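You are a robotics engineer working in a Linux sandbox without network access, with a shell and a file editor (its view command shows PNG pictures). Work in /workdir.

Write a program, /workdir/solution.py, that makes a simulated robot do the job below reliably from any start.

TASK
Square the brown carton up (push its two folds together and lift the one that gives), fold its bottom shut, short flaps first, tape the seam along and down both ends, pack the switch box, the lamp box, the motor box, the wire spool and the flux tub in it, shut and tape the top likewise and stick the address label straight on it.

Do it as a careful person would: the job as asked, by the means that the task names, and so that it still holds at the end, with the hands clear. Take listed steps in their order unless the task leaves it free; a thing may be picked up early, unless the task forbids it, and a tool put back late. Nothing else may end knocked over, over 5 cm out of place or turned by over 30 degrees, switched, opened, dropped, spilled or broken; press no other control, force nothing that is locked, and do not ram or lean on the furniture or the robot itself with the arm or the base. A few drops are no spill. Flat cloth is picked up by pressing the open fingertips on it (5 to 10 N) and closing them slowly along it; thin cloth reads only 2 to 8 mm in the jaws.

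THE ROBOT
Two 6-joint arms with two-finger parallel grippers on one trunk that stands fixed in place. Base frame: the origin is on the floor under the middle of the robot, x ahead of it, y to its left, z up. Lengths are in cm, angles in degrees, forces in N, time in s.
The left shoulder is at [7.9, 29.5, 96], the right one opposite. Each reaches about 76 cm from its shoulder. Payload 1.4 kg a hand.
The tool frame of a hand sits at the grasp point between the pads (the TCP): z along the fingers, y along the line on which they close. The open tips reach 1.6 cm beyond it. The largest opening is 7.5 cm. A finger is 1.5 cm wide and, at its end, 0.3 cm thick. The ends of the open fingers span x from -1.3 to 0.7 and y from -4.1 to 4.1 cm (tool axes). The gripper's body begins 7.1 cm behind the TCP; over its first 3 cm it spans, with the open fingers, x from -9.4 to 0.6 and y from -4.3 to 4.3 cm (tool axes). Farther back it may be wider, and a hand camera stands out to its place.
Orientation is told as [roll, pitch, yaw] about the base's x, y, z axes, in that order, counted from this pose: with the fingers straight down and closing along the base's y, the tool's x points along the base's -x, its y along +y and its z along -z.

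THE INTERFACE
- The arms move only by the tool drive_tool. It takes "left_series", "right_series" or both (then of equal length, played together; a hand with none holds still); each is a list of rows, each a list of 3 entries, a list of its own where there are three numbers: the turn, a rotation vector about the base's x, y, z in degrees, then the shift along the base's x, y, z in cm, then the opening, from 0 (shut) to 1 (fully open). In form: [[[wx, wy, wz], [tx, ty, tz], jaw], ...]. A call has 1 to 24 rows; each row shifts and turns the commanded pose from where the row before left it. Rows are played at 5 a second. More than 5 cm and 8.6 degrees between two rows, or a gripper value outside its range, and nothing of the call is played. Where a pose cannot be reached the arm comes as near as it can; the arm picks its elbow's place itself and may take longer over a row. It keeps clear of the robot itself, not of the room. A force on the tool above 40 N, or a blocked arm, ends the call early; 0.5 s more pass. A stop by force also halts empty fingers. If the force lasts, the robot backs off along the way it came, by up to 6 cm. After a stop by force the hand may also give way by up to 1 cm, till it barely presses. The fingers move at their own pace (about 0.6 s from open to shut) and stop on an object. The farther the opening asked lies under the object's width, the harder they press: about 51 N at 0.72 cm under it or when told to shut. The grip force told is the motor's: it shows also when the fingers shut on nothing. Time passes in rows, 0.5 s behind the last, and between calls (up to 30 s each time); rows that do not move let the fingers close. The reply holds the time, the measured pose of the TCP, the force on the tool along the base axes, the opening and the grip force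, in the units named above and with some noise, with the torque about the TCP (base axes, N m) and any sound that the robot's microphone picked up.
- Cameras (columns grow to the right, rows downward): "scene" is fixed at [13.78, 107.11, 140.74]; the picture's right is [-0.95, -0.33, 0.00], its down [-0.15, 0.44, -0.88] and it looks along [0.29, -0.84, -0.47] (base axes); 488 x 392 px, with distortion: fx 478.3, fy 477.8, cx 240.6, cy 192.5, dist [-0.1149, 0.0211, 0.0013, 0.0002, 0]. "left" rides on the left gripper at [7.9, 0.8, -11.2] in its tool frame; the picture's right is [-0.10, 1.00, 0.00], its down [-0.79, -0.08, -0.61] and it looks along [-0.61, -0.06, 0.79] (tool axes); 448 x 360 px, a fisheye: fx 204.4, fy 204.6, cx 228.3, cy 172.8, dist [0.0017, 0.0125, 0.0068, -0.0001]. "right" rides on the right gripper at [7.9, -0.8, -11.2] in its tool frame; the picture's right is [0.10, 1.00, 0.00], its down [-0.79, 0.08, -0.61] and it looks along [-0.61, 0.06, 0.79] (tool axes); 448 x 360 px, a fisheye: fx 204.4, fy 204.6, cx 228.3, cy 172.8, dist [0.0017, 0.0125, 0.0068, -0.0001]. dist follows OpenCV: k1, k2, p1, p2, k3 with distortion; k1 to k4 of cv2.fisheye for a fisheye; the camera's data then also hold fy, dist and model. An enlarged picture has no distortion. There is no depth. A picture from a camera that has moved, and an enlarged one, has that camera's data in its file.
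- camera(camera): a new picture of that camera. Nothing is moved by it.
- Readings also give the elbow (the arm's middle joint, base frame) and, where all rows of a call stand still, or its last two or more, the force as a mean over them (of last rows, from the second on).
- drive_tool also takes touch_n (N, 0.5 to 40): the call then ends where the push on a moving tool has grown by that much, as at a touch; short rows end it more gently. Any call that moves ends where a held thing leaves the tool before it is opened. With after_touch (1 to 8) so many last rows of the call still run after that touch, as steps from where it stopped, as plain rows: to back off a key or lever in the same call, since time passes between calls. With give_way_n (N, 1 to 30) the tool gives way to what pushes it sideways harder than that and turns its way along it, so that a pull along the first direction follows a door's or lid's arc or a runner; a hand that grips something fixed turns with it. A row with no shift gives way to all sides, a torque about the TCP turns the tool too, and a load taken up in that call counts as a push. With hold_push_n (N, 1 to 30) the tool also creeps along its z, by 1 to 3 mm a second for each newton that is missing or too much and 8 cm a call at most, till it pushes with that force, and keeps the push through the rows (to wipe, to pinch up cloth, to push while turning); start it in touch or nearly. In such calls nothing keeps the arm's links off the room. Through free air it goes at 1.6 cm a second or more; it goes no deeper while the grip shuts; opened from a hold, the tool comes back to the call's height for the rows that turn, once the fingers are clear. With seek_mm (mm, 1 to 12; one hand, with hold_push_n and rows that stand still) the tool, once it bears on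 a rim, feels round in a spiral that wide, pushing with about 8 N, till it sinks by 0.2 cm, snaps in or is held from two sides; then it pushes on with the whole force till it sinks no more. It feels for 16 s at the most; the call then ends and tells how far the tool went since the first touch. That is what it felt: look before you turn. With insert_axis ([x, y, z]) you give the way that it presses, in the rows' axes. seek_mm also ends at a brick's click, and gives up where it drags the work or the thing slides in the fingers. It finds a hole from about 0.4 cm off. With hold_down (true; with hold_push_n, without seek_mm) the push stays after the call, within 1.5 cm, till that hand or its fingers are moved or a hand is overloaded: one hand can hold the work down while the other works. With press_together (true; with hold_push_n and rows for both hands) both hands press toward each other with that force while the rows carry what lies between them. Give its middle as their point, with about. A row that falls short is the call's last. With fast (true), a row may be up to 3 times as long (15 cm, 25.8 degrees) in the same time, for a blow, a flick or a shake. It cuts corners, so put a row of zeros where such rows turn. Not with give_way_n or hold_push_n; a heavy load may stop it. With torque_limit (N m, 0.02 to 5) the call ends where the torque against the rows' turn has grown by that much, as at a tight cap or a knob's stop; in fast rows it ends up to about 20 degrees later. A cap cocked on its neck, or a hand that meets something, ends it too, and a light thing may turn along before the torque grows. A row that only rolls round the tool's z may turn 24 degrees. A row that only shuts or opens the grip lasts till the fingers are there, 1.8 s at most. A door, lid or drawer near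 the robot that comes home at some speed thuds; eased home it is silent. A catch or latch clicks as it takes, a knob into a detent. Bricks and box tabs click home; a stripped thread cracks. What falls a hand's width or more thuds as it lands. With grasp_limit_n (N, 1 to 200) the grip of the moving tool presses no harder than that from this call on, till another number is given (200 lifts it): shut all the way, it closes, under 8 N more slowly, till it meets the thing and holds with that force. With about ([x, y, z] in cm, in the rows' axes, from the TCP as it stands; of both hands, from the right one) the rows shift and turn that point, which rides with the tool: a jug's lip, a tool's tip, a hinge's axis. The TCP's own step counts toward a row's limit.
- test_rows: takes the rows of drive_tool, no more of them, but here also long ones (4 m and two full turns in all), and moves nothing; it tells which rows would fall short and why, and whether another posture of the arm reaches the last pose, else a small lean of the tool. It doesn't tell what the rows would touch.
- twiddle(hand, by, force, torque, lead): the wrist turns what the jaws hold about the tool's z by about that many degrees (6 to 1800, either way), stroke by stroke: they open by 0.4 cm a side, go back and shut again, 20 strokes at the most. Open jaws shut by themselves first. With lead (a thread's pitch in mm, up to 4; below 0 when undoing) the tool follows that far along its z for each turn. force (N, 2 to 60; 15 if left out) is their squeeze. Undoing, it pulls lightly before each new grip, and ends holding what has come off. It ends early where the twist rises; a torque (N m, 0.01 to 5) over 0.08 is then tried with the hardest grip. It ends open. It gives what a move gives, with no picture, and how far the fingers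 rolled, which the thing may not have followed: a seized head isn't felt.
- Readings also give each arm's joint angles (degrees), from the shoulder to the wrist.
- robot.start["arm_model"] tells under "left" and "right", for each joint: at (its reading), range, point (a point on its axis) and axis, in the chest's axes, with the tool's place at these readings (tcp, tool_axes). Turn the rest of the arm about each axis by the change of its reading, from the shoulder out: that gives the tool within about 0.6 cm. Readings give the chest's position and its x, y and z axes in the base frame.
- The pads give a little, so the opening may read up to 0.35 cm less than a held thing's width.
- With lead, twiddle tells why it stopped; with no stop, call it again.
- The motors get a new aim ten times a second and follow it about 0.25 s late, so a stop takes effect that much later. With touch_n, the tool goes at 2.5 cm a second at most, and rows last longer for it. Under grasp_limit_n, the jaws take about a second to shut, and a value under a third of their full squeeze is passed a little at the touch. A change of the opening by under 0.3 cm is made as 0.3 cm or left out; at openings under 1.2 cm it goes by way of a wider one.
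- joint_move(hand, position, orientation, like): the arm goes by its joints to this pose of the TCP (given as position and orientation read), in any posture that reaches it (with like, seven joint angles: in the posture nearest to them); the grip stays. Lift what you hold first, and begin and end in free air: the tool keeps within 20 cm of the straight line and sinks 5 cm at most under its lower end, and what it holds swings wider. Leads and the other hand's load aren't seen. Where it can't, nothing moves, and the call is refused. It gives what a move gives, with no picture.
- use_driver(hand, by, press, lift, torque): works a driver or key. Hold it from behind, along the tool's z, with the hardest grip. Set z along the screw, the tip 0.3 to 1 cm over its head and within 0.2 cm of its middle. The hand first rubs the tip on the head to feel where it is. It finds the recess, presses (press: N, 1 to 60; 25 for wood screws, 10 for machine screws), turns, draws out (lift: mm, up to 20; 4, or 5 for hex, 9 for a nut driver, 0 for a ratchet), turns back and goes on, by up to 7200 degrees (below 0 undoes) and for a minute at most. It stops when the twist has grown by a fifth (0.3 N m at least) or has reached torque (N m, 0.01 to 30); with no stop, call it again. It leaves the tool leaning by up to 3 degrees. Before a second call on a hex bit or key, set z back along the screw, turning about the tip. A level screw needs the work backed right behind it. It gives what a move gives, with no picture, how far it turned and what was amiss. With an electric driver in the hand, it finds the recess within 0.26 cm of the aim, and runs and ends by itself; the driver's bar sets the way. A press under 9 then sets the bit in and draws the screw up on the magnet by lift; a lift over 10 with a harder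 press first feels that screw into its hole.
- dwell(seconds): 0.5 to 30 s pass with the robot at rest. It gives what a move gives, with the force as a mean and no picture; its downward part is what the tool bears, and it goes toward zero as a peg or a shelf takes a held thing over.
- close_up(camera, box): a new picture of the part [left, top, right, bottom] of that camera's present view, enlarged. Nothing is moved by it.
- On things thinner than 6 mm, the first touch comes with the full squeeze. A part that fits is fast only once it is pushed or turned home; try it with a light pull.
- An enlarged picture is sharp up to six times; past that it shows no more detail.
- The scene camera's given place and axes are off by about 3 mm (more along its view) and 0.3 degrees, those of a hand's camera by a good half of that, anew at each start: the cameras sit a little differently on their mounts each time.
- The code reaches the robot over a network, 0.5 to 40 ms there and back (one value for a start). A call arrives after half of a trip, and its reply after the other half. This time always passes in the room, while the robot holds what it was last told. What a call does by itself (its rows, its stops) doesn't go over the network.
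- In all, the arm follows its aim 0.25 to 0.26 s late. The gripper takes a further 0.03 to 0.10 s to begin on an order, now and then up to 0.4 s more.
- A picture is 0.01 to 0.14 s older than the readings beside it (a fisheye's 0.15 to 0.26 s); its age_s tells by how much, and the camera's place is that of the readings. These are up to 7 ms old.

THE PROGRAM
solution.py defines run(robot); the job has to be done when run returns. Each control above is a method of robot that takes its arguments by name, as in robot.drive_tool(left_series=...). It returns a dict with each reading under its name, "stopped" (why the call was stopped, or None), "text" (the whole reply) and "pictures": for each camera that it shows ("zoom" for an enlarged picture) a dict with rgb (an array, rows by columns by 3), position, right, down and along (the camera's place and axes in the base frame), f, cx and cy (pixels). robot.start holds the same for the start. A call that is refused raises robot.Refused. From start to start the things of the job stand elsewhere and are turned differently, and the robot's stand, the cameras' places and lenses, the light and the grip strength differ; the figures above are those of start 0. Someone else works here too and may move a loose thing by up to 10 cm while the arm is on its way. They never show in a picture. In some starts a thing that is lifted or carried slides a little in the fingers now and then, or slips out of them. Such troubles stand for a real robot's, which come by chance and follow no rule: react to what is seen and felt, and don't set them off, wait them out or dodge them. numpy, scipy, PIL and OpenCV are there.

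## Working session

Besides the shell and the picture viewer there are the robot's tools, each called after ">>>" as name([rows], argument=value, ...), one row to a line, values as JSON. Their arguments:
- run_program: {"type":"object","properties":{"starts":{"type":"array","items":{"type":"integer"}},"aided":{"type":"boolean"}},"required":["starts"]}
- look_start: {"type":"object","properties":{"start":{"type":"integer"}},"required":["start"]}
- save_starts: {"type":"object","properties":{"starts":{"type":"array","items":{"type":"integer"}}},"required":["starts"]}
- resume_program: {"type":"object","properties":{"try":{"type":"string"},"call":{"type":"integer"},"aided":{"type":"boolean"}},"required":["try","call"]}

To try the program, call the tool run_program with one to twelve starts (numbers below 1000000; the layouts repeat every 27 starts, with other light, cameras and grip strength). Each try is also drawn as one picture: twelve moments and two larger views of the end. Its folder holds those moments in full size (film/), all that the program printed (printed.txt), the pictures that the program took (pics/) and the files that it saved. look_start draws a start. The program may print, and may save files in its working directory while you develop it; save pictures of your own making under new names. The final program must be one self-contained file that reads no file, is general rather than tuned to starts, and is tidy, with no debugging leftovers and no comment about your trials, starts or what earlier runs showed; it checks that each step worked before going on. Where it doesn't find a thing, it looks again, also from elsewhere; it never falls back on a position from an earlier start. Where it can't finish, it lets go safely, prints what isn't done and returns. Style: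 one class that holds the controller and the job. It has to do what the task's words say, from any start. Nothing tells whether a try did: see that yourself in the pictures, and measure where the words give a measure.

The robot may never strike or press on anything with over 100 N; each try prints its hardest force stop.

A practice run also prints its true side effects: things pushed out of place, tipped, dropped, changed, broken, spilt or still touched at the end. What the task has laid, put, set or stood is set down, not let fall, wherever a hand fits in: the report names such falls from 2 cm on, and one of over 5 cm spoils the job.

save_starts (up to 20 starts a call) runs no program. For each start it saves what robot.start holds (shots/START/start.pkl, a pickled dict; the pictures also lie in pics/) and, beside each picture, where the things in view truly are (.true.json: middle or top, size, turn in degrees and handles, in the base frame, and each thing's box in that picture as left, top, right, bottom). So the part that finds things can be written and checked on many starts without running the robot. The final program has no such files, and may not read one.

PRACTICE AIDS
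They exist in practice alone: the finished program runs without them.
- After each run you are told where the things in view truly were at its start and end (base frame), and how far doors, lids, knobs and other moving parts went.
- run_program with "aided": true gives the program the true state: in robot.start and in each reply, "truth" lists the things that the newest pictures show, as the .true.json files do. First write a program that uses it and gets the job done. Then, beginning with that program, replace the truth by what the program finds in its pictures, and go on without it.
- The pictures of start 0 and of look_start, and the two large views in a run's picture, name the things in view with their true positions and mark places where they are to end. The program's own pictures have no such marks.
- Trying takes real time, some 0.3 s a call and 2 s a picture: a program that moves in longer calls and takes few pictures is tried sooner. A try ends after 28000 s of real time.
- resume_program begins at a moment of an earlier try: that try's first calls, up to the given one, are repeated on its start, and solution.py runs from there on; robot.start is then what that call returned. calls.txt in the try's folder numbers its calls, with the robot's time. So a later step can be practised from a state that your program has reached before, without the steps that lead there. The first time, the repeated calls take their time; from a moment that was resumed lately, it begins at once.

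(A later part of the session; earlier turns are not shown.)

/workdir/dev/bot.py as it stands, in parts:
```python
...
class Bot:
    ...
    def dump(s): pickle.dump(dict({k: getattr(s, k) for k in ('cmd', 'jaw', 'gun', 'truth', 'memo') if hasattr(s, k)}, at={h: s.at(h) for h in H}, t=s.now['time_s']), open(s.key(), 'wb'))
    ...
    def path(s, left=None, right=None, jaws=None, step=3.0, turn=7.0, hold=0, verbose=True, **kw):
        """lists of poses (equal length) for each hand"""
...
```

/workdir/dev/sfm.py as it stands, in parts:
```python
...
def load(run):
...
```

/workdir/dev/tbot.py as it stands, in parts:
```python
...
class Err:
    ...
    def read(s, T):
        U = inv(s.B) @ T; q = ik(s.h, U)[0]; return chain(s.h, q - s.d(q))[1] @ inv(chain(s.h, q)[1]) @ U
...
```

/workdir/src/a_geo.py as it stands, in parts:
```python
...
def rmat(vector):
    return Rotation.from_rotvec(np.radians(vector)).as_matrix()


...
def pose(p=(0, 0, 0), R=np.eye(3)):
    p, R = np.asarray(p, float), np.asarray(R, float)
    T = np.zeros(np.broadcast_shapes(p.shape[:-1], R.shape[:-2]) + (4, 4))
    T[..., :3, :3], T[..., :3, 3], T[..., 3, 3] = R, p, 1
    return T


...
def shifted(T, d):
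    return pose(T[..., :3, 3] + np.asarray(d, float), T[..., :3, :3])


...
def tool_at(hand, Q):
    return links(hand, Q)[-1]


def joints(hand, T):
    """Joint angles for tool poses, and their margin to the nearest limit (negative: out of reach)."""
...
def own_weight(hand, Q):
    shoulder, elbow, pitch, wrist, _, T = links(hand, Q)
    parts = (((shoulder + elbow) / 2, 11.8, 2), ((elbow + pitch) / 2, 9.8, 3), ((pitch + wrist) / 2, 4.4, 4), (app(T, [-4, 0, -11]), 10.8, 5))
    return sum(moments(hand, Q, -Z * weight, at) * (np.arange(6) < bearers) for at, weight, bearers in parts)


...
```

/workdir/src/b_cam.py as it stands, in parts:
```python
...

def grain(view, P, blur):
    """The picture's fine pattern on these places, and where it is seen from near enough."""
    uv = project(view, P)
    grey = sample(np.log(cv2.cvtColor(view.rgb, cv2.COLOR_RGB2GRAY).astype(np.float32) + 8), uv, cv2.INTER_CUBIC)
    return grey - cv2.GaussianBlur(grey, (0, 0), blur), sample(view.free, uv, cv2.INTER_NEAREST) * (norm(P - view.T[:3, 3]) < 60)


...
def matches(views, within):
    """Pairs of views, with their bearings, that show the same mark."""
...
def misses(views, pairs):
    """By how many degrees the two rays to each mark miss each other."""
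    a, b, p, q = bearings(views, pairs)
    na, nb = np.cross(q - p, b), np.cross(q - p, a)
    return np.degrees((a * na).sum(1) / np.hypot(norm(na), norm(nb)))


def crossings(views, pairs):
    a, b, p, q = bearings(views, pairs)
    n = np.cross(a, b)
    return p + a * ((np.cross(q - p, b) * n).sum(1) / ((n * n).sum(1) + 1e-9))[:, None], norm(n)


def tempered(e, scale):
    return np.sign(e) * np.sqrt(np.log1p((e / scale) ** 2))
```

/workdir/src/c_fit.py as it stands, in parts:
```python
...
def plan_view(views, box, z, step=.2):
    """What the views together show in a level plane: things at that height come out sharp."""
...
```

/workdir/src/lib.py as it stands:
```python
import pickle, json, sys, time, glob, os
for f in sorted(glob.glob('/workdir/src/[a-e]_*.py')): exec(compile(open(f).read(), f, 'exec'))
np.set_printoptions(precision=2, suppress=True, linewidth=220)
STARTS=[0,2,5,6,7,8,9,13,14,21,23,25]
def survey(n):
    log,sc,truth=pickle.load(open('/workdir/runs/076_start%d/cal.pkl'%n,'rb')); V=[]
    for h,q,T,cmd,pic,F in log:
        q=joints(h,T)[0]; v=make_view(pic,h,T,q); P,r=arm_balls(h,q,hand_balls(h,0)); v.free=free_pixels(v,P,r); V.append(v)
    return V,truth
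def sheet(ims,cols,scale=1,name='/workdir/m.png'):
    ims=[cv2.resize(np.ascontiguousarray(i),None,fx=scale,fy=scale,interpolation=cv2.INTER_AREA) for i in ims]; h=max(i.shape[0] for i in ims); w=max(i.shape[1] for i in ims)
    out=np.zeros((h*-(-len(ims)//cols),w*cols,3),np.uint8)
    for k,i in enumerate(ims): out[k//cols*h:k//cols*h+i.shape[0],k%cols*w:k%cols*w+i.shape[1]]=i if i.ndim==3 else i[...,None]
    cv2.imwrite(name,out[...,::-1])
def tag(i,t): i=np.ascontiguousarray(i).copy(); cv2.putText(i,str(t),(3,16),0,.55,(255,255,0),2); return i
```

```bash
cd /workdir; python3 - <<'E'
s=open('src/b_cam.py').read()
a=s.index('SAG = '); b=s.index('def grain')
s=s[:a]+'''# A hand's errors: 6 joint offsets, 3 of the stand, 6 of the camera's mount, 6 of the joints' give under the arm's weight.
ERROR_SIZES = np.array([.4, .2, .3, 3, 1.5, 2] + [.09, .11, .09] + [.11, .11, .18, .12, .12, .12] + [.001, .012, .012, .05, .04, .001])
SAG = np.array([0, .049, .072, .28, .57, 0])
PLAY = np.array([0, .064, .051, .08, .07, 0])


def joint_error(hand, Q, error):
    weight = own_weight(hand, Q)
    return error[:6] + (SAG + error[15:]) * weight + PLAY * np.tanh(weight / .05)


def stand_error(hand, error):
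    """The readings are about right in the middle of the arm's range."""
    T = pose([43, 28 * SIDE[hand], 83.5], DOWN)
    q = joints(hand, T)[0]
    return (T - tool_at(hand, q + joint_error(hand, q, error)))[:3, 3] + error[6:9] + [.05, 0, .15]


def true_tool(hand, Q, error):
    return shifted(tool_at(hand, Q + joint_error(hand, Q, error)), stand_error(hand, error))


def place_views(views, errors):
    for hand in HANDS:
        own, error = [v for v in views if v.hand == hand], errors[hand]
        if own:
            for view, T in zip(own, true_tool(hand, np.array([v.q for v in own]), error)):
                view.T = T @ view.mount @ pose(error[9:12], rmat(error[12:15]))


'''+s[b:]
a=s.index('def crossings'); b=s.index('def tempered'); s=s[:a]+s[b:]
s+='''

def calibrate(views):
    """The errors of both arms with which the rays to like marks meet, and the share of marks that then agree."""
    def errors(x):
        return dict(zip(HANDS, x.reshape(2, -1) * ERROR_SIZES))

    def residuals(x, pairs, scale):
        place_views(views, errors(x))
        return np.r_[tempered(misses(views, pairs), scale) * (600 / (len(pairs) + 600)) ** .5, x]

    x = np.zeros(2 * len(ERROR_SIZES))
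    for within, most, scales in ((12, 20, (1.5, .4)), (9, 1, (.18,))):
        pairs = matches(views, within)
        pairs = pairs[np.abs(misses(views, pairs)) < most]
        for scale in scales:
            x = least_squares(residuals, x, args=(pairs, scale), max_nfev=10).x
        place_views(views, errors(x))
    return errors(x), int((np.abs(misses(views, pairs)) < .25).sum())
'''
s=s.replace("and the share of marks that then agree","and how many pairs of rays then do")
open('src/b_cam.py','w').write(s)
s=open('src/lib.py').read()
s+='''
def placed(n):
    V,truth=survey(n); place_views(V,pickle.load(open('/workdir/runs/076_start%d/err.pkl'%n,'rb'))); return V,truth
'''
open('src/lib.py','w').write(s)
E
cat > t17.py <<'E'
import sys; sys.path.insert(0,'src')
from lib import *
D=pickle.load(open('D.pkl','rb'))
for n in map(int,sys.argv[1:]):
    V,truth=survey(n); t=time.time(); E,k=calibrate(V); pickle.dump(E,open('runs/076_start%d/err.pkl'%n,'wb')); out=''
    for z in (81.5,77.2):
        A=[(V[i].T[:3,3],V[i].T[:3,:3]@b,p) for i,b,p in D[n][2] if p[2]==z]
        if len(A)>1:
            M=[np.eye(3)-np.outer(d,d) for o,d,p in A]; P=np.linalg.solve(sum(M),sum(m@o for m,(o,d,p) in zip(M,A))); out+=' %s'%(P-A[0][2])
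    print(n,k,out,'%.0fs'%(time.time()-t),flush=True)
E
export OMP_NUM_THREADS=1 OPENBLAS_NUM_THREADS=1; python3 t17.py 0 2 5 6 7 8 > o1 & python3 t17.py 9 13 14 21 23 25 > o2; wait; cat o1 o2
```

```text
0 2917  [ 0.25 -0.3  -0.39] [-0.03 -0.02 -0.2 ] 29s
2 2763  [ 0.12 -0.02 -0.11] [-0.07  0.08 -0.22] 30s
5 2442  [-0.08 -0.1   0.01] [-0.07 -0.09  0.11] 27s
6 4008  [ 0.   -0.11 -0.18] [ 0.06 -0.05 -0.02] 28s
7 3653  [-0.54  0.1   0.71] [0.03 0.03 0.14] 27s
8 2489  [ 0.09  0.08 -0.06] [0.17 0.19 0.13] 24s
9 2076  [ 0.01 -0.09 -0.11] [ 0.07 -0.04 -0.16] 31s
13 1972  [ 0.05  0.   -0.22] [ 0.13 -0.15 -0.05] 29s
14 4613  [0.01 0.02 0.02] [-0.15 -0.04  0.17] 31s
21 3310  [ 0.2   0.14 -0.22] [-0.06  0.03  0.06] 27s
23 2698  [ 0.14 -0.02 -0.12] [-0.14  0.12 -0.  ] 26s
25 2388  [ 0.2   0.14 -0.1 ] [-0.15  0.08  0.09] 24s
```

```bash
cd /workdir; cat > t.py <<'E'
import sys; sys.path.insert(0,'src')
from lib import *
ims=[]
for n in STARTS:
    V,truth=placed(n); t=time.time(); p=plan_view(V,(15,90,-65,70),74.4,.25)
    im=p.rgb.astype(np.uint8).copy()
    for x in range(20,90,10): im[int((x-15)*4),::6]=255
    for y in range(-60,70,10): im[::6,int((y+65)*4)]=255
    ims.append(tag(im[::-1,::-1],n))
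print(time.time()-t)
sheet(ims,3,1)
E
python3 t.py
```

```text
0.8624284267425537
```

View /workdir/m.png

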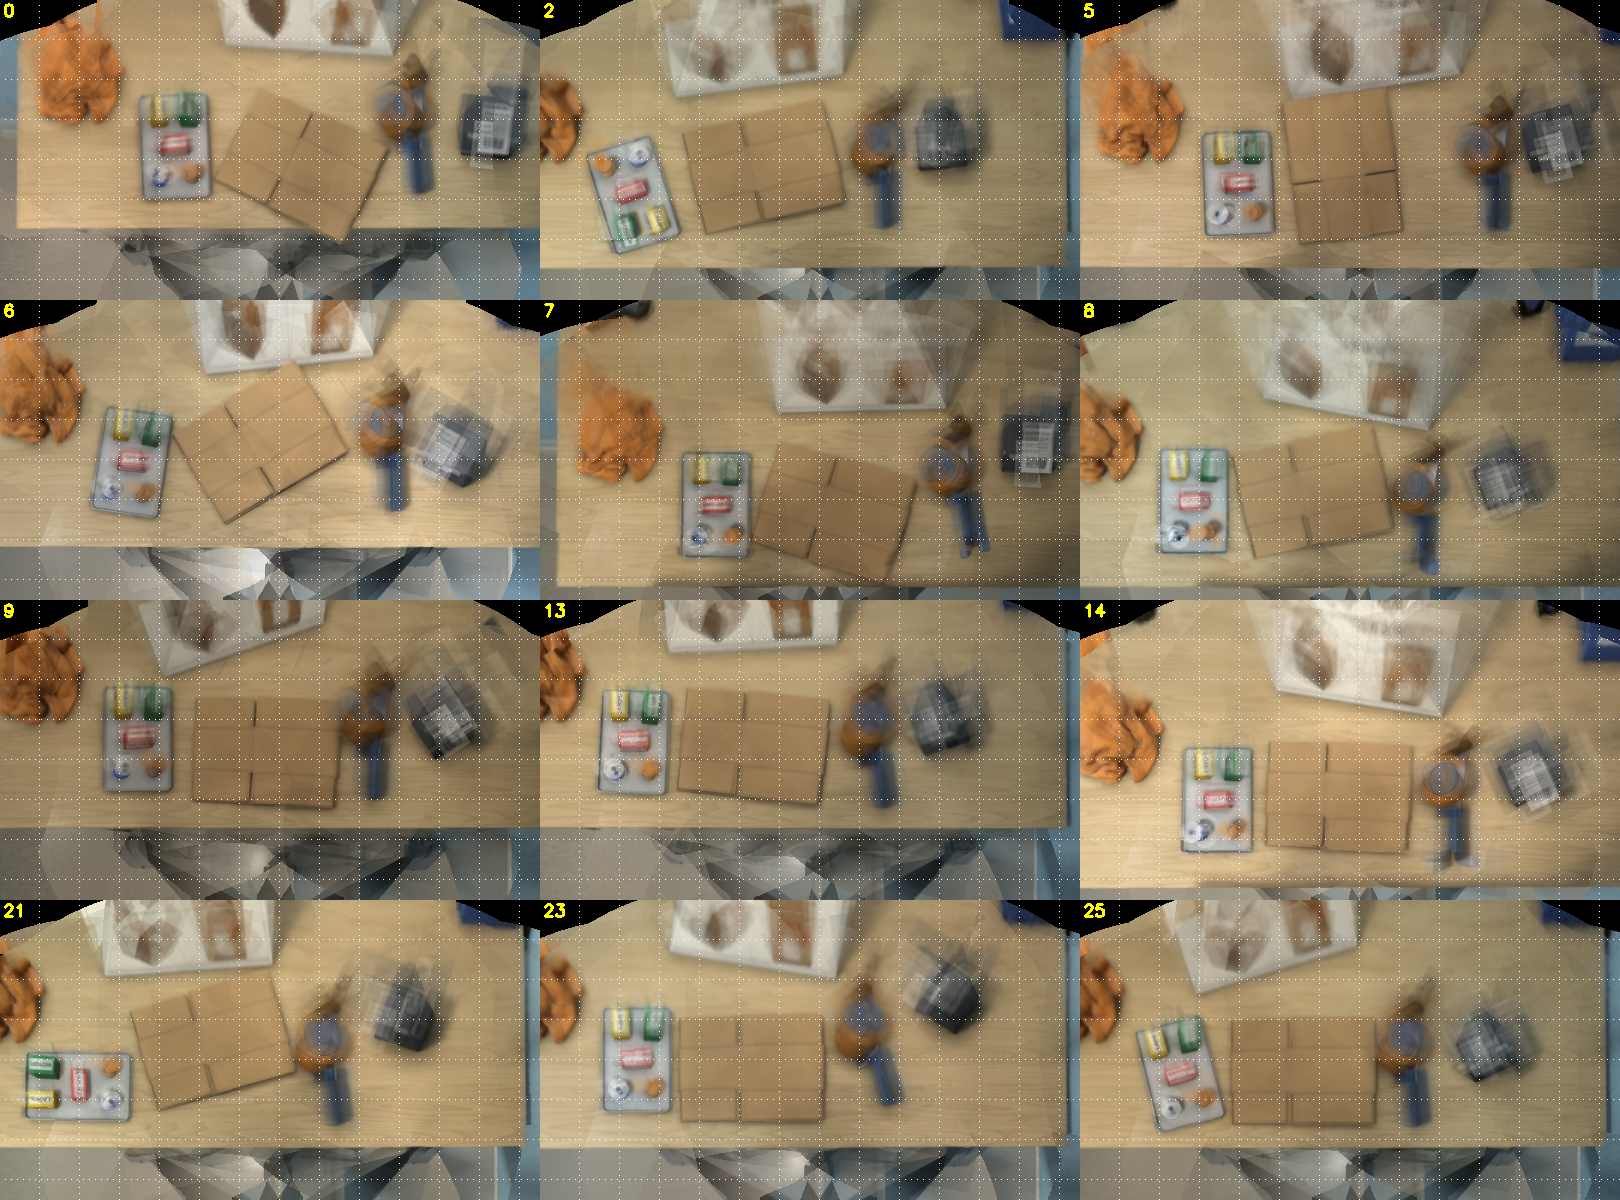

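```bash
cd /workdir; ls; ls src dev; wc -l src/*.py dev/*.py; cat src/a_geo.py
```

```text
D.pkl
E_base.pkl
E_nobase.pkl
E_ref.pkl
E_ref0.pkl
dev
gun1.pkl
lay.py
lock
m.png
mont.py
o1
o2
pics
runs
shots
solution.py
src
start0
state
t.py
t10.py
t11.py
t12.py
t13.py
t14.py
t15.py
t16.py
t17.py
t18.py
t19.py
t2.py
t9.py
views.pkl
views2.pkl
dev:
__pycache__
base.py
bot.py
box.py
job.py
pack.py
plan.py
sfm.py
tbot.py

src:
a_geo.py
b_cam.py
c_fit.py
lib.py
  236 src/a_geo.py
  156 src/b_cam.py
  120 src/c_fit.py
   18 src/lib.py
  168 dev/base.py
  100 dev/bot.py
   14 dev/box.py
  383 dev/job.py
   49 dev/pack.py
   84 dev/plan.py
   49 dev/sfm.py
  104 dev/tbot.py
 1481 total
"""Squares, folds, tapes, packs and labels the brown carton. Lengths in cm, angles in degrees, forces in N."""
from types import SimpleNamespace

import cv2
import numpy as np
from scipy.optimize import least_squares
from scipy.spatial.transform import Rotation

X, Y, Z = np.eye(3)
HANDS = ('left', 'right')
SIDE = {'left': 1, 'right': -1}
OTHER = {'left': 'right', 'right': 'left'}
TABLE = 74.0


# ---------------------------------------------------------------- poses

def norm(v):
    return np.linalg.norm(v, axis=-1)


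def unit(v):
    v = np.asarray(v, float)
    return v / norm(v)[..., None]


def spin(k, degrees):
    """Rotations about the base axis number k."""
    a = np.radians(np.asarray(degrees, float))
    R = np.zeros(a.shape + (3, 3))
    i, j = (k + 1) % 3, (k + 2) % 3
    R[..., k, k] = 1
    R[..., i, i] = R[..., j, j] = np.cos(a)
    R[..., j, i] = np.sin(a)
    R[..., i, j] = -np.sin(a)
    return R


DOWN = np.diag([-1.0, 1.0, -1.0])


def rpy(roll, pitch, yaw):
    return spin(2, yaw) @ spin(1, pitch) @ spin(0, roll) @ DOWN


def rmat(vector):
    return Rotation.from_rotvec(np.radians(vector)).as_matrix()


def rvec(R):
    return np.degrees(Rotation.from_matrix(R[..., :3, :3]).as_rotvec())


def pose(p=(0, 0, 0), R=np.eye(3)):
    p, R = np.asarray(p, float), np.asarray(R, float)
    T = np.zeros(np.broadcast_shapes(p.shape[:-1], R.shape[:-2]) + (4, 4))
    T[..., :3, :3], T[..., :3, 3], T[..., 3, 3] = R, p, 1
    return T


def turn(k, degrees):
    return pose(R=spin(k, degrees))


def flat(x, y, yaw, z=TABLE):
    return pose(np.stack(np.broadcast_arrays(x, y, z), -1), spin(2, yaw))


def inv(T):
    R = np.swapaxes(T[..., :3, :3], -1, -2)
    return pose(-(R @ T[..., :3, 3:])[..., 0], R)


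def app(T, p):
    """Points p (..., n, 3), or one point, carried by the pose or poses T."""
    p = np.asarray(p, float)
    if p.ndim == 1:
        return T[..., :3, :3] @ p + T[..., :3, 3]
    return p @ np.swapaxes(T[..., :3, :3], -1, -2) + T[..., None, :3, 3]


def shifted(T, d):
    return pose(T[..., :3, 3] + np.asarray(d, float), T[..., :3, :3])


def blend(A, B, s):
    return pose(A[:3, 3] + s * (B[:3, 3] - A[:3, 3]), rmat(s * rvec(B[:3, :3] @ A[:3, :3].T)) @ A[:3, :3])


def yaw_of(T):
    return np.degrees(np.arctan2(T[..., 1, 0], T[..., 0, 0]))


def wrap(degrees, period=360):
    return (degrees + period / 2) % period - period / 2


def zy(z, y):
    """The orientation with the fingers along z, closing about along y."""
    x = unit(np.cross(y, z))
    return np.column_stack([x, np.cross(unit(z), x), unit(z)])


def zx(z, x):
    return zy(z, np.cross(z, x))


def grid(*axes):
    return np.stack(np.meshgrid(*axes, indexing='ij'), -1).reshape(-1, len(axes)).astype(float)


def span(middle, reach, step):
    return middle + np.arange(-round(reach / step), round(reach / step) + 1) * step


# ---------------------------------------------------------------- the arms

LIMITS = np.array([[-148, 173], [-88, 118], [2, 175], [-88, 88], [2, 178], [-118, 118]], float)
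UPPER, FORE, LINK, BEND = 26.4, 25.22, 7.41, 13.75
WRIST = np.array([-4.4, 0, -16.62])
TIP = np.array([-.15, 0, 1.85])
STIFFNESS = np.array([80, 80, 80, 10, 10, 10.])


def foot(hand):
    return np.array([6, 30 * SIDE[hand], 96.0])


def links(hand, Q):
    """Shoulder, elbow, wrist pitch joint and wrist; the last link's axes; the tool's pose."""
    side, Q = SIDE[hand], np.asarray(Q, float)
    base = spin(2, -side * Q[..., 0])
    shoulder = foot(hand) + 2 * base[..., 0]
    elbow = shoulder + UPPER * (base @ spin(1, Q[..., 1]))[..., 2]
    pitch = elbow + FORE * (base @ spin(1, Q[..., 1] + Q[..., 2] - BEND))[..., 2]
    last = base @ spin(1, Q[..., 1] + Q[..., 2] + Q[..., 3])
    wrist = pitch + LINK * last[..., 2]
    R = last @ spin(0, -side * (Q[..., 4] - 90)) @ spin(2, -side * Q[..., 5])
    return shoulder, elbow, pitch, wrist, last, pose(wrist - R @ WRIST, R)


def tool_at(hand, Q):
    return links(hand, Q)[-1]


def joints(hand, T):
    """Joint angles for tool poses, and their margin to the nearest limit (negative: out of reach)."""
    side = SIDE[hand]
    W = app(T, WRIST) - foot(hand)
    heading = np.degrees(np.arctan2(W[..., 1], W[..., 0]))
    M = spin(2, -heading) @ T[..., :3, :3]
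    pitch = np.arctan2(M[..., 0, 2], M[..., 2, 2])
    pitch = np.where(pitch < -1, pitch + 2 * np.pi, pitch)
    out, up = norm(W[..., :2]) - 2 - LINK * np.sin(pitch), W[..., 2] - LINK * np.cos(pitch)
    far = np.hypot(out, up)
    elbow = np.arccos(np.clip((far ** 2 - UPPER ** 2 - FORE ** 2) / (2 * UPPER * FORE), -1, 1))
    lift = np.arctan2(out, up) - np.arctan2(FORE * np.sin(elbow), UPPER + FORE * np.cos(elbow))
    Q = np.stack([-side * heading, np.degrees(lift), np.degrees(elbow) + BEND, np.degrees(pitch - lift - elbow) - BEND,
                  90 + side * np.degrees(np.arcsin(np.clip(M[..., 1, 2], -1, 1))),
                  -side * np.degrees(np.arctan2(M[..., 1, 0], M[..., 1, 1]))], -1)
    return Q, np.minimum(np.minimum(Q - LIMITS[:, 0], LIMITS[:, 1] - Q).min(-1), 4 * (UPPER + FORE - far))


def moments(hand, Q, force, at):
    """The joint torques (N m) of a force at a point of the hand."""
    shoulder, elbow, pitch, wrist, last, T = links(hand, Q)
    side, across = SIDE[hand], last[..., 1]
    axes = np.stack([-side * Z + 0 * across, across, across, across, -side * last[..., 0], -side * T[..., :3, 2]], -2)
    points = np.stack([foot(hand) + 0 * across, shoulder, elbow, pitch, wrist, wrist], -2)
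    return (np.cross(np.asarray(at)[..., None, :] - points, force) * axes).sum(-1) / 100


def own_weight(hand, Q):
    shoulder, elbow, pitch, wrist, _, T = links(hand, Q)
    parts = (((shoulder + elbow) / 2, 11.8, 2), ((elbow + pitch) / 2, 9.8, 3), ((pitch + wrist) / 2, 4.4, 4), (app(T, [-4, 0, -11]), 10.8, 5))
    return sum(moments(hand, Q, -Z * weight, at) * (np.arange(6) < bearers) for at, weight, bearers in parts)


def tip_pose(p, R, tip=TIP):
    return pose(np.asarray(p, float) - R @ np.asarray(tip, float), R)


def loaded(hand, T, *loads):
    """The aim at which the soft arm rests at T while it exerts these (force, point) loads."""
    q = joints(hand, T)[0]
    return tool_at(hand, q + np.degrees(sum(moments(hand, q, force, at) for force, at in loads) / STIFFNESS))


# ---------------------------------------------------------------- clearance

FINGER = np.array([(.2, 1.55, .3), (-.5, 1.55, .3), (.2, .6, .35), (-1.4, .6, .35), (.2, -.6, .45), (-1.2, -.6, .45), (-2.5, -.6, .45),
                   (0, -2, .65), (-1.8, -2, .65), (-3.4, -2, .65), (-.3, -3.6, .95), (-2.7, -3.6, .95), (-4.7, -3.6, .95),
                   (-.5, -5.3, 1.2), (-3.3, -5.3, 1.2), (-6, -5.3, 1.2), (-9, -6.2, 1.2)])
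ARM_RADII = np.array([3.6, 3.3, 3.6] + [3.3] * 5 + [4.8] + [3.6] * 4 + [4.5])
BODY = [(pose([1, 0, 83]), np.array([13.5, 48, 3])), (pose([-7, 0, 120]), np.array([3, 3, 40]))]
BENCH = (pose([70, 0, TABLE - 4]), np.array([52, 100, 4]))


def hand_balls(hand, width):
    """Balls (x, y, z, radius) that cover the hand and its camera, in the tool frame."""
    x, z, r = FINGER.T
    fingers = [np.c_[x, s * (width / 2 + .8 * r), z, r] for s in (-1, 1)]
    palm = [(x, y, -7.5, 1.35) for x in (-8.3, -5.7, -3.1, -.6) for y in (-3.15, 0, 3.15)]
    motor = [(-4.4, 0, z, 3) for z in (-10.5, -13.5, -16.6)]
    camera = [(x, .5 * SIDE[hand], -12, .8) for x in (.5, 2.3, 4.1, 5.9)] + [(8.6, .8 * SIDE[hand], -12, 1.8)]
    return np.vstack(fingers + [palm, motor, camera])


def arm_balls(hand, Q, balls):
    """Centres and radii of the balls that cover the hand and the arm."""
    shoulder, elbow, pitch, wrist, last, T = links(hand, Q)
    arm = [wrist - 4.6 * last[..., 0], (pitch + wrist) / 2]
    arm += [pitch + (elbow - pitch) * s for s in np.linspace(0, 1, 7)] + [elbow + (shoulder - elbow) * s for s in np.linspace(.2, 1, 5)]
    return np.concatenate([app(T, balls[:, :3]), np.stack(arm, -2)], -2), np.r_[balls[:, 3], ARM_RADII]


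def box_gap(P, T, half):
    d = np.abs((P - T[:3, 3]) @ T[:3, :3]) - half
    return norm(np.maximum(d, 0)) + np.minimum(d.max(-1), 0)


def ball_gap(P, r, O, ro):
    squares = (P * P).sum(-1)[..., None] + (O * O).sum(-1)[..., None, :] - 2 * P @ np.swapaxes(O, -1, -2)
    return (np.sqrt(np.maximum(squares, 0)) - r[:, None] - ro).min((-1, -2))


def clearance(hand, Q, balls, boxes, other=None):
    """The least gap between the arm at these joint angles and boxes, its own upper arm and the other arm."""
    P, r = arm_balls(hand, Q, balls)
    n = len(balls)
    gap = ball_gap(P[..., :n, :], r[:n], P[..., -5:, :], r[-5:]) + 1
    for T, half in boxes:
        gap = np.minimum(gap, (box_gap(P, T, half) - r).min(-1))
    if other is not None:
        gap = np.minimum(gap, ball_gap(P, r, *other) - 1)
    return gap
```

```bash
cd /workdir; cat src/b_cam.py src/c_fit.py src/lib.py
```

```text
# ---------------------------------------------------------------- pictures

def make_view(picture, hand, T, q):
    """A hand camera's picture, taken with the tool read at T."""
    u, _, v = np.linalg.svd(np.column_stack([picture['right'], picture['down'], picture['along']]))
    return SimpleNamespace(
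        hand=hand, q=q, rgb=np.asarray(picture['rgb']), mount=inv(T) @ pose(picture['position'], u @ v), T=pose(picture['position'], u @ v),
        f=np.array([picture['f'], picture.get('fy', picture['f'])]), centre=np.array([picture['cx'], picture['cy']]),
        dist=picture['dist'] if picture.get('model') == 'fisheye' else None, free=None)


def project(view, P):
    if isinstance(view.dist, str):
        return ((P - view.corner) / view.step)[..., 1::-1]
    p = (P - view.T[:3, 3]) @ view.T[:3, :3]
    if view.dist is None:
        return p[..., :2] / np.maximum(p[..., 2:], 1e-3) * view.f + view.centre
    r = norm(p[..., :2]) + 1e-9
    t = np.arctan2(r, p[..., 2])
    return p[..., :2] * (t * np.polyval([*view.dist[3::-1], 1], t * t) / r)[..., None] * view.f + view.centre


def sample(image, uv, how=cv2.INTER_LINEAR):
    shape = uv.shape[:-1]
    count = int(np.prod(shape))
    rows = np.resize(np.clip(uv, -9, 9999).astype(np.float32), (-(-count // 1024), 1024, 2))
    out = cv2.remap(image, rows, None, how)
    return out.reshape((-1,) + image.shape[2:])[:count].reshape(shape + image.shape[2:])


def free_pixels(view, centres, radii):
    """Where the picture shows the room, and not these balls or the lens's dark rim."""
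    hidden = np.zeros(view.rgb.shape[:2], np.uint8)
    rays = centres - view.T[:3, 3]
    ring = unit(spin(2, np.arange(0, 360, 30))[:, :, 0])
    for c, r, ray in zip(centres, radii, rays):
        if norm(ray) > r + 1 and unit(ray) @ view.T[:3, 2] > .1:
            outline = project(view, c + (r * 1.1 + .15 + .3 * (.5 < r < 1.3)) * ring @ zy(ray, view.T[:3, 0] + .01).T)
            cv2.fillConvexPoly(hidden, np.clip(outline, -5000, 5000).astype(np.int32), 1)
    hidden = cv2.morphologyEx(hidden, cv2.MORPH_CLOSE, cv2.getStructuringElement(cv2.MORPH_ELLIPSE, (25, 25)))
    if view.dist is not None:
        v, u = np.indices(hidden.shape)
        hidden[np.hypot((u - view.centre[0]) / view.f[0], (v - view.centre[1]) / view.f[1]) > 1.08] = 1
    hidden[[0, -1]] = hidden[:, [0, -1]] = 1
    return 1 - cv2.dilate(hidden, np.ones((3, 3), np.uint8))


def plan_points(x0, x1, y0, y1, z, step):
    """The places of the pixels of a plan view: rows along x, columns along y."""
    return np.stack(np.broadcast_arrays(np.arange(x0, x1, step)[:, None], np.arange(y0, y1, step), z), -1)


# ---------------------------------------------------------------- how the arms differ from their readings

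# A hand's errors: 6 joint offsets, 3 of the stand, 6 of the camera's mount, 6 of the joints' give under the arm's weight.
ERROR_SIZES = np.array([.4, .2, .3, 3, 1.5, 2] + [.09, .11, .09] + [.11, .11, .18, .12, .12, .12] + [.001, .012, .012, .05, .04, .001])
SAG = np.array([0, .049, .072, .28, .57, 0])
PLAY = np.array([0, .064, .051, .08, .07, 0])


def joint_error(hand, Q, error):
    weight = own_weight(hand, Q)
    return error[:6] + (SAG + error[15:]) * weight + PLAY * np.tanh(weight / .05)


def stand_error(hand, error):
    """The readings are about right in the middle of the arm's range."""
    T = pose([43, 28 * SIDE[hand], 83.5], DOWN)
    q = joints(hand, T)[0]
    return (T - tool_at(hand, q + joint_error(hand, q, error)))[:3, 3] + error[6:9] + [.05, 0, .15]


def true_tool(hand, Q, error):
    return shifted(tool_at(hand, Q + joint_error(hand, Q, error)), stand_error(hand, error))


def place_views(views, errors):
    for hand in HANDS:
        own, error = [v for v in views if v.hand == hand], errors[hand]
        if own:
            for view, T in zip(own, true_tool(hand, np.array([v.q for v in own]), error)):
                view.T = T @ view.mount @ pose(error[9:12], rmat(error[12:15]))


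def grain(view, P, blur):
    """The picture's fine pattern on these places, and where it is seen from near enough."""
    uv = project(view, P)
    grey = sample(np.log(cv2.cvtColor(view.rgb, cv2.COLOR_RGB2GRAY).astype(np.float32) + 8), uv, cv2.INTER_CUBIC)
    return grey - cv2.GaussianBlur(grey, (0, 0), blur), sample(view.free, uv, cv2.INTER_NEAREST) * (norm(P - view.T[:3, 3]) < 60)


def landmarks(view):
    """Bearings, rough places and descriptions of the marks that a picture shows on the bench."""
    P = plan_points(18, 95, -70, 70, TABLE + 1, .16)
    pattern, seen = grain(view, P, 10)
    image = np.clip(128 + 200 * np.sign(pattern) * np.abs(pattern) ** .7, 0, 255).astype(np.uint8)
    sift = cv2.SIFT_create(1000, contrastThreshold=.015, edgeThreshold=8)
    marks = {tuple(np.round(k.pt)): cv2.KeyPoint(*k.pt, k.size, 0, k.response, k.octave)
             for k in sift.detect(image, cv2.erode(seen, np.ones((9, 9), np.uint8))) if k.size < 22}
    if len(marks) < 5:
        return None
    marks, looks = sift.compute(image, list(marks.values()))
    places = P[0, 0] + np.array([(k.pt[1], k.pt[0], 0) for k in marks]) * .16
    return unit(app(inv(view.T), places)), places, np.sqrt(looks / (looks.sum(1, keepdims=True) + 1e-6))


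def matches(views, within):
    """Pairs of views, with their bearings, that show the same mark."""
    marks, found = [landmarks(v) for v in views], []
    for i, a in enumerate(marks):
        for j, b in enumerate(marks[:i]):
            if a and b:
                unlike = 2 - 2 * a[2] @ b[2].T
                unlike[np.hypot(a[1][:, :1] - b[1][:, 0], a[1][:, 1:2] - b[1][:, 1]) > within] = 2
                best, two = unlike.argmin(1), np.partition(unlike, 1, axis=1)
                good = (two[:, 0] < .6 * two[:, 1]) & (two[:, 0] < .2) & (unlike.argmin(0)[best] == np.arange(len(best)))
                found += [(i, j, *a[0][k], *b[0][best[k]]) for k in np.flatnonzero(good)]
    return np.array(found).reshape(-1, 8)


def bearings(views, pairs):
    T = np.array([v.T for v in views])
    A, B = T[pairs[:, 0].astype(int)], T[pairs[:, 1].astype(int)]
    return (A[:, :3, :3] @ pairs[:, 2:5, None])[..., 0], (B[:, :3, :3] @ pairs[:, 5:8, None])[..., 0], A[:, :3, 3], B[:, :3, 3]


def misses(views, pairs):
    """By how many degrees the two rays to each mark miss each other."""
    a, b, p, q = bearings(views, pairs)
    na, nb = np.cross(q - p, b), np.cross(q - p, a)
    return np.degrees((a * na).sum(1) / np.hypot(norm(na), norm(nb)))


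def tempered(e, scale):
    return np.sign(e) * np.sqrt(np.log1p((e / scale) ** 2))


def calibrate(views):
    """The errors of both arms with which the rays to like marks meet, and how many pairs of rays then do."""
    def errors(x):
        return dict(zip(HANDS, x.reshape(2, -1) * ERROR_SIZES))

    def residuals(x, pairs, scale):
        place_views(views, errors(x))
        return np.r_[tempered(misses(views, pairs), scale) * (600 / (len(pairs) + 600)) ** .5, x]

    x = np.zeros(2 * len(ERROR_SIZES))
    for within, most, scales in ((12, 20, (1.5, .4)), (9, 1, (.18,))):
        pairs = matches(views, within)
        pairs = pairs[np.abs(misses(views, pairs)) < most]
        for scale in scales:
            x = least_squares(residuals, x, args=(pairs, scale), max_nfev=10).x
        place_views(views, errors(x))
    return errors(x), int((np.abs(misses(views, pairs)) < .25).sum())


# ---------------------------------------------------------------- fitting outlines to pictures

def slopes(rgb):
    tone = cv2.GaussianBlur(np.log(rgb.astype(np.float32) + 14), (0, 0), .7)
    light = tone.mean(2, keepdims=True)
    tone = light + 2.5 * (tone - light)
    return cv2.Sobel(tone, -1, 1, 0, scale=1 / 8), cv2.Sobel(tone, -1, 0, 1, scale=1 / 8)


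def edge_field(gu, gv, free, faint):
    """For each pixel the strength and the doubled angle of the edge through it; strong edges count little more than clear ones."""
    uu, vv, uv = (gu * gu).mean(2), (gv * gv).mean(2), (gu * gv).mean(2)
    return np.dstack([vv - uu, -2 * uv]) * (free / (cv2.GaussianBlur(uu + vv, (0, 0), 1.5) + faint ** 2))[..., None].astype(np.float32)


def edges(view, blur):
    fields = view.__dict__.setdefault('fields', {})
    if 0 not in fields:
        fields[0] = edge_field(*slopes(view.rgb), view.free, .016)
    if blur not in fields:
        fields[blur] = cv2.GaussianBlur(fields[0], (0, 0), blur) * np.hypot(1, blur / 1.2)
    return fields[blur]


def plan_view(views, box, z, step=.2):
    """What the views together show in a level plane: things at that height come out sharp."""
    P = plan_points(*box, z, step)
    total, gu, gv, colour = 1e-4, 0, 0, 0
    for view in views:
        ray = view.T[:3, 3] - P
        far, uv = norm(ray), project(view, P)
        free = cv2.erode(sample(view.free, uv, cv2.INTER_NEAREST), np.ones((5, 5), np.uint8))
        weight = (free * (far < 65) * (ray[..., 2] / far) ** 2 * (30 / far) ** 2).astype(np.float32)[..., None]
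        rgb = sample(view.rgb, uv)
        u, v = slopes(rgb)
        total, gu, gv, colour = total + weight, gu + weight * u, gv + weight * v, colour + weight * rgb
    free = (total[..., 0] > .02).astype(np.uint8)
    return SimpleNamespace(dist='plan', corner=P[0, 0], step=step, rgb=colour / total, free=free,
                           fields={0: edge_field(gu / total, gv / total, free, .012)})


def line(a, b, n):
    """Points along an edge, each with a second one a little further on."""
    a, b = np.asarray(a, float), np.asarray(b, float)
    P = a[..., None, :] + (b - a)[..., None, :] * ((np.arange(n) + .5) / n)[:, None]
    return np.concatenate([P, P + .1 * unit(b - a)[..., None, :]], -1)


def outline(corners, every=1.0, closed=True):
    corners = np.asarray(corners, float)
    ends = list(zip(corners, np.roll(corners, -1, 0)))[:None if closed else -1]
    return np.vstack([line(a, b, max(1, round(norm(b - a) / every))) for a, b in ends])


def oblong(x0, x1, y0, y1, z, every=1.0):
    return outline([(x0, y0, z), (x1, y0, z), (x1, y1, z), (x0, y1, z)], every)


def circle(x, y, z, radius, n=24):
    R = spin(2, np.arange(n) * 360 / n)
    P = R[:, :, 0] * radius + [x, y, z]
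    return np.hstack([P, P + .1 * R[:, :, 1]])


def carried(T, lines):
    return np.concatenate([app(T, lines[..., :3]), app(T, lines[..., 3:])], -1)


def in_sight(view, P, boxes):
    """Which points the view shows, with these boxes in the way."""
    seen = sample(view.free, project(view, P), cv2.INTER_NEAREST) > 0
    if isinstance(view.dist, str):
        return seen
    for T, half in boxes:
        p, eye = app(inv(T), P), app(inv(T), view.T[:3, 3])
        half = np.maximum(half - .12, .02)
        with np.errstate(all='ignore'):
            ends = np.stack([(-half - p) / (eye - p), (half - p) / (eye - p)])
        enter, leave = ends.min(0).max(-1), ends.max(0).min(-1)
        seen &= (enter > leave) | (leave < .004) | (enter > 1)
    return seen


def agreement(view, lines, blur):
    """How well each point of these outlines lies on a like edge of the view; blur is in cm."""
    uv = project(view, lines[..., :3])
    d = unit(project(view, lines[..., 3:]) - uv + 1e-9)
    pixel = view.step if isinstance(view.dist, str) else norm(lines.reshape(-1, 6)[::7, :3].mean(0) - view.T[:3, 3]) / view.f[0]
    field = sample(edges(view, round(2 * blur / pixel) / 2), uv)
    return field[..., 0] * (d[..., 0] ** 2 - d[..., 1] ** 2) + field[..., 1] * 2 * d[..., 0] * d[..., 1]


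def rating(views, model, guesses, blur, seen=None):
    out = []
    for part in np.array_split(guesses, -(-len(guesses) // 2000)):
        lines = model(part)
        if seen is None:
            out.append(np.mean([agreement(v, lines, blur).mean(-1) for v in views], 0))
        else:
            total = sum(agreement(v, lines[:, s], blur).sum(-1) for v, s in zip(views, seen) if s.any())
            out.append(np.zeros(len(part)) + total / (sum(s.sum() for s in seen) + 5))
    return np.concatenate(out)


def fit(views, model, guess, doubt, solids=None, blurs=(.8, .5, .3, .15, 0, 0), pull=.01, tries=300):
    """The numbers near guess with which model's outlines lie best on the views' edges, and how well they do."""
    rng = np.random.default_rng(0)
    guess, doubt = np.asarray(guess, float), np.asarray(doubt, float)
    best, spread = guess, np.diag(doubt)
    for blur in blurs:
        P = model(best[None])[0, :, :3]
        seen = [in_sight(v, P, solids(best) if solids else []) for v in views]
        guesses = np.vstack([best, best + rng.normal(size=(tries, len(best))) @ spread])
        score = rating(views, model, guesses, blur, seen)
        order = np.argsort(pull * (((guesses - guess) / (doubt + 1e-9)) ** 2).sum(1) - score)
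        best, off = guesses[order[0]], guesses[order[:tries // 20]] - guesses[order[0]]
        spread = np.linalg.cholesky(off.T @ off / len(off) + np.diag(doubt / 40 + 1e-9) ** 2).T
    return best, score[order[0]]
import pickle, json, sys, time, glob, os
for f in sorted(glob.glob('/workdir/src/[a-e]_*.py')): exec(compile(open(f).read(), f, 'exec'))
np.set_printoptions(precision=2, suppress=True, linewidth=220)
STARTS=[0,2,5,6,7,8,9,13,14,21,23,25]
def survey(n):
    log,sc,truth=pickle.load(open('/workdir/runs/076_start%d/cal.pkl'%n,'rb')); V=[]
    for h,q,T,cmd,pic,F in log:
        q=joints(h,T)[0]; v=make_view(pic,h,T,q); P,r=arm_balls(h,q,hand_balls(h,0)); v.free=free_pixels(v,P,r); V.append(v)
    return V,truth
def sheet(ims,cols,scale=1,name='/workdir/m.png'):
    ims=[cv2.resize(np.ascontiguousarray(i),None,fx=scale,fy=scale,interpolation=cv2.INTER_AREA) for i in ims]; h=max(i.shape[0] for i in ims); w=max(i.shape[1] for i in ims)
    out=np.zeros((h*-(-len(ims)//cols),w*cols,3),np.uint8)
    for k,i in enumerate(ims): out[k//cols*h:k//cols*h+i.shape[0],k%cols*w:k%cols*w+i.shape[1]]=i if i.ndim==3 else i[...,None]
    cv2.imwrite(name,out[...,::-1])
def tag(i,t): i=np.ascontiguousarray(i).copy(); cv2.putText(i,str(t),(3,16),0,.55,(255,255,0),2); return i

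def placed(n):
    V,truth=survey(n); place_views(V,pickle.load(open('/workdir/runs/076_start%d/err.pkl'%n,'rb'))); return V,truth
```

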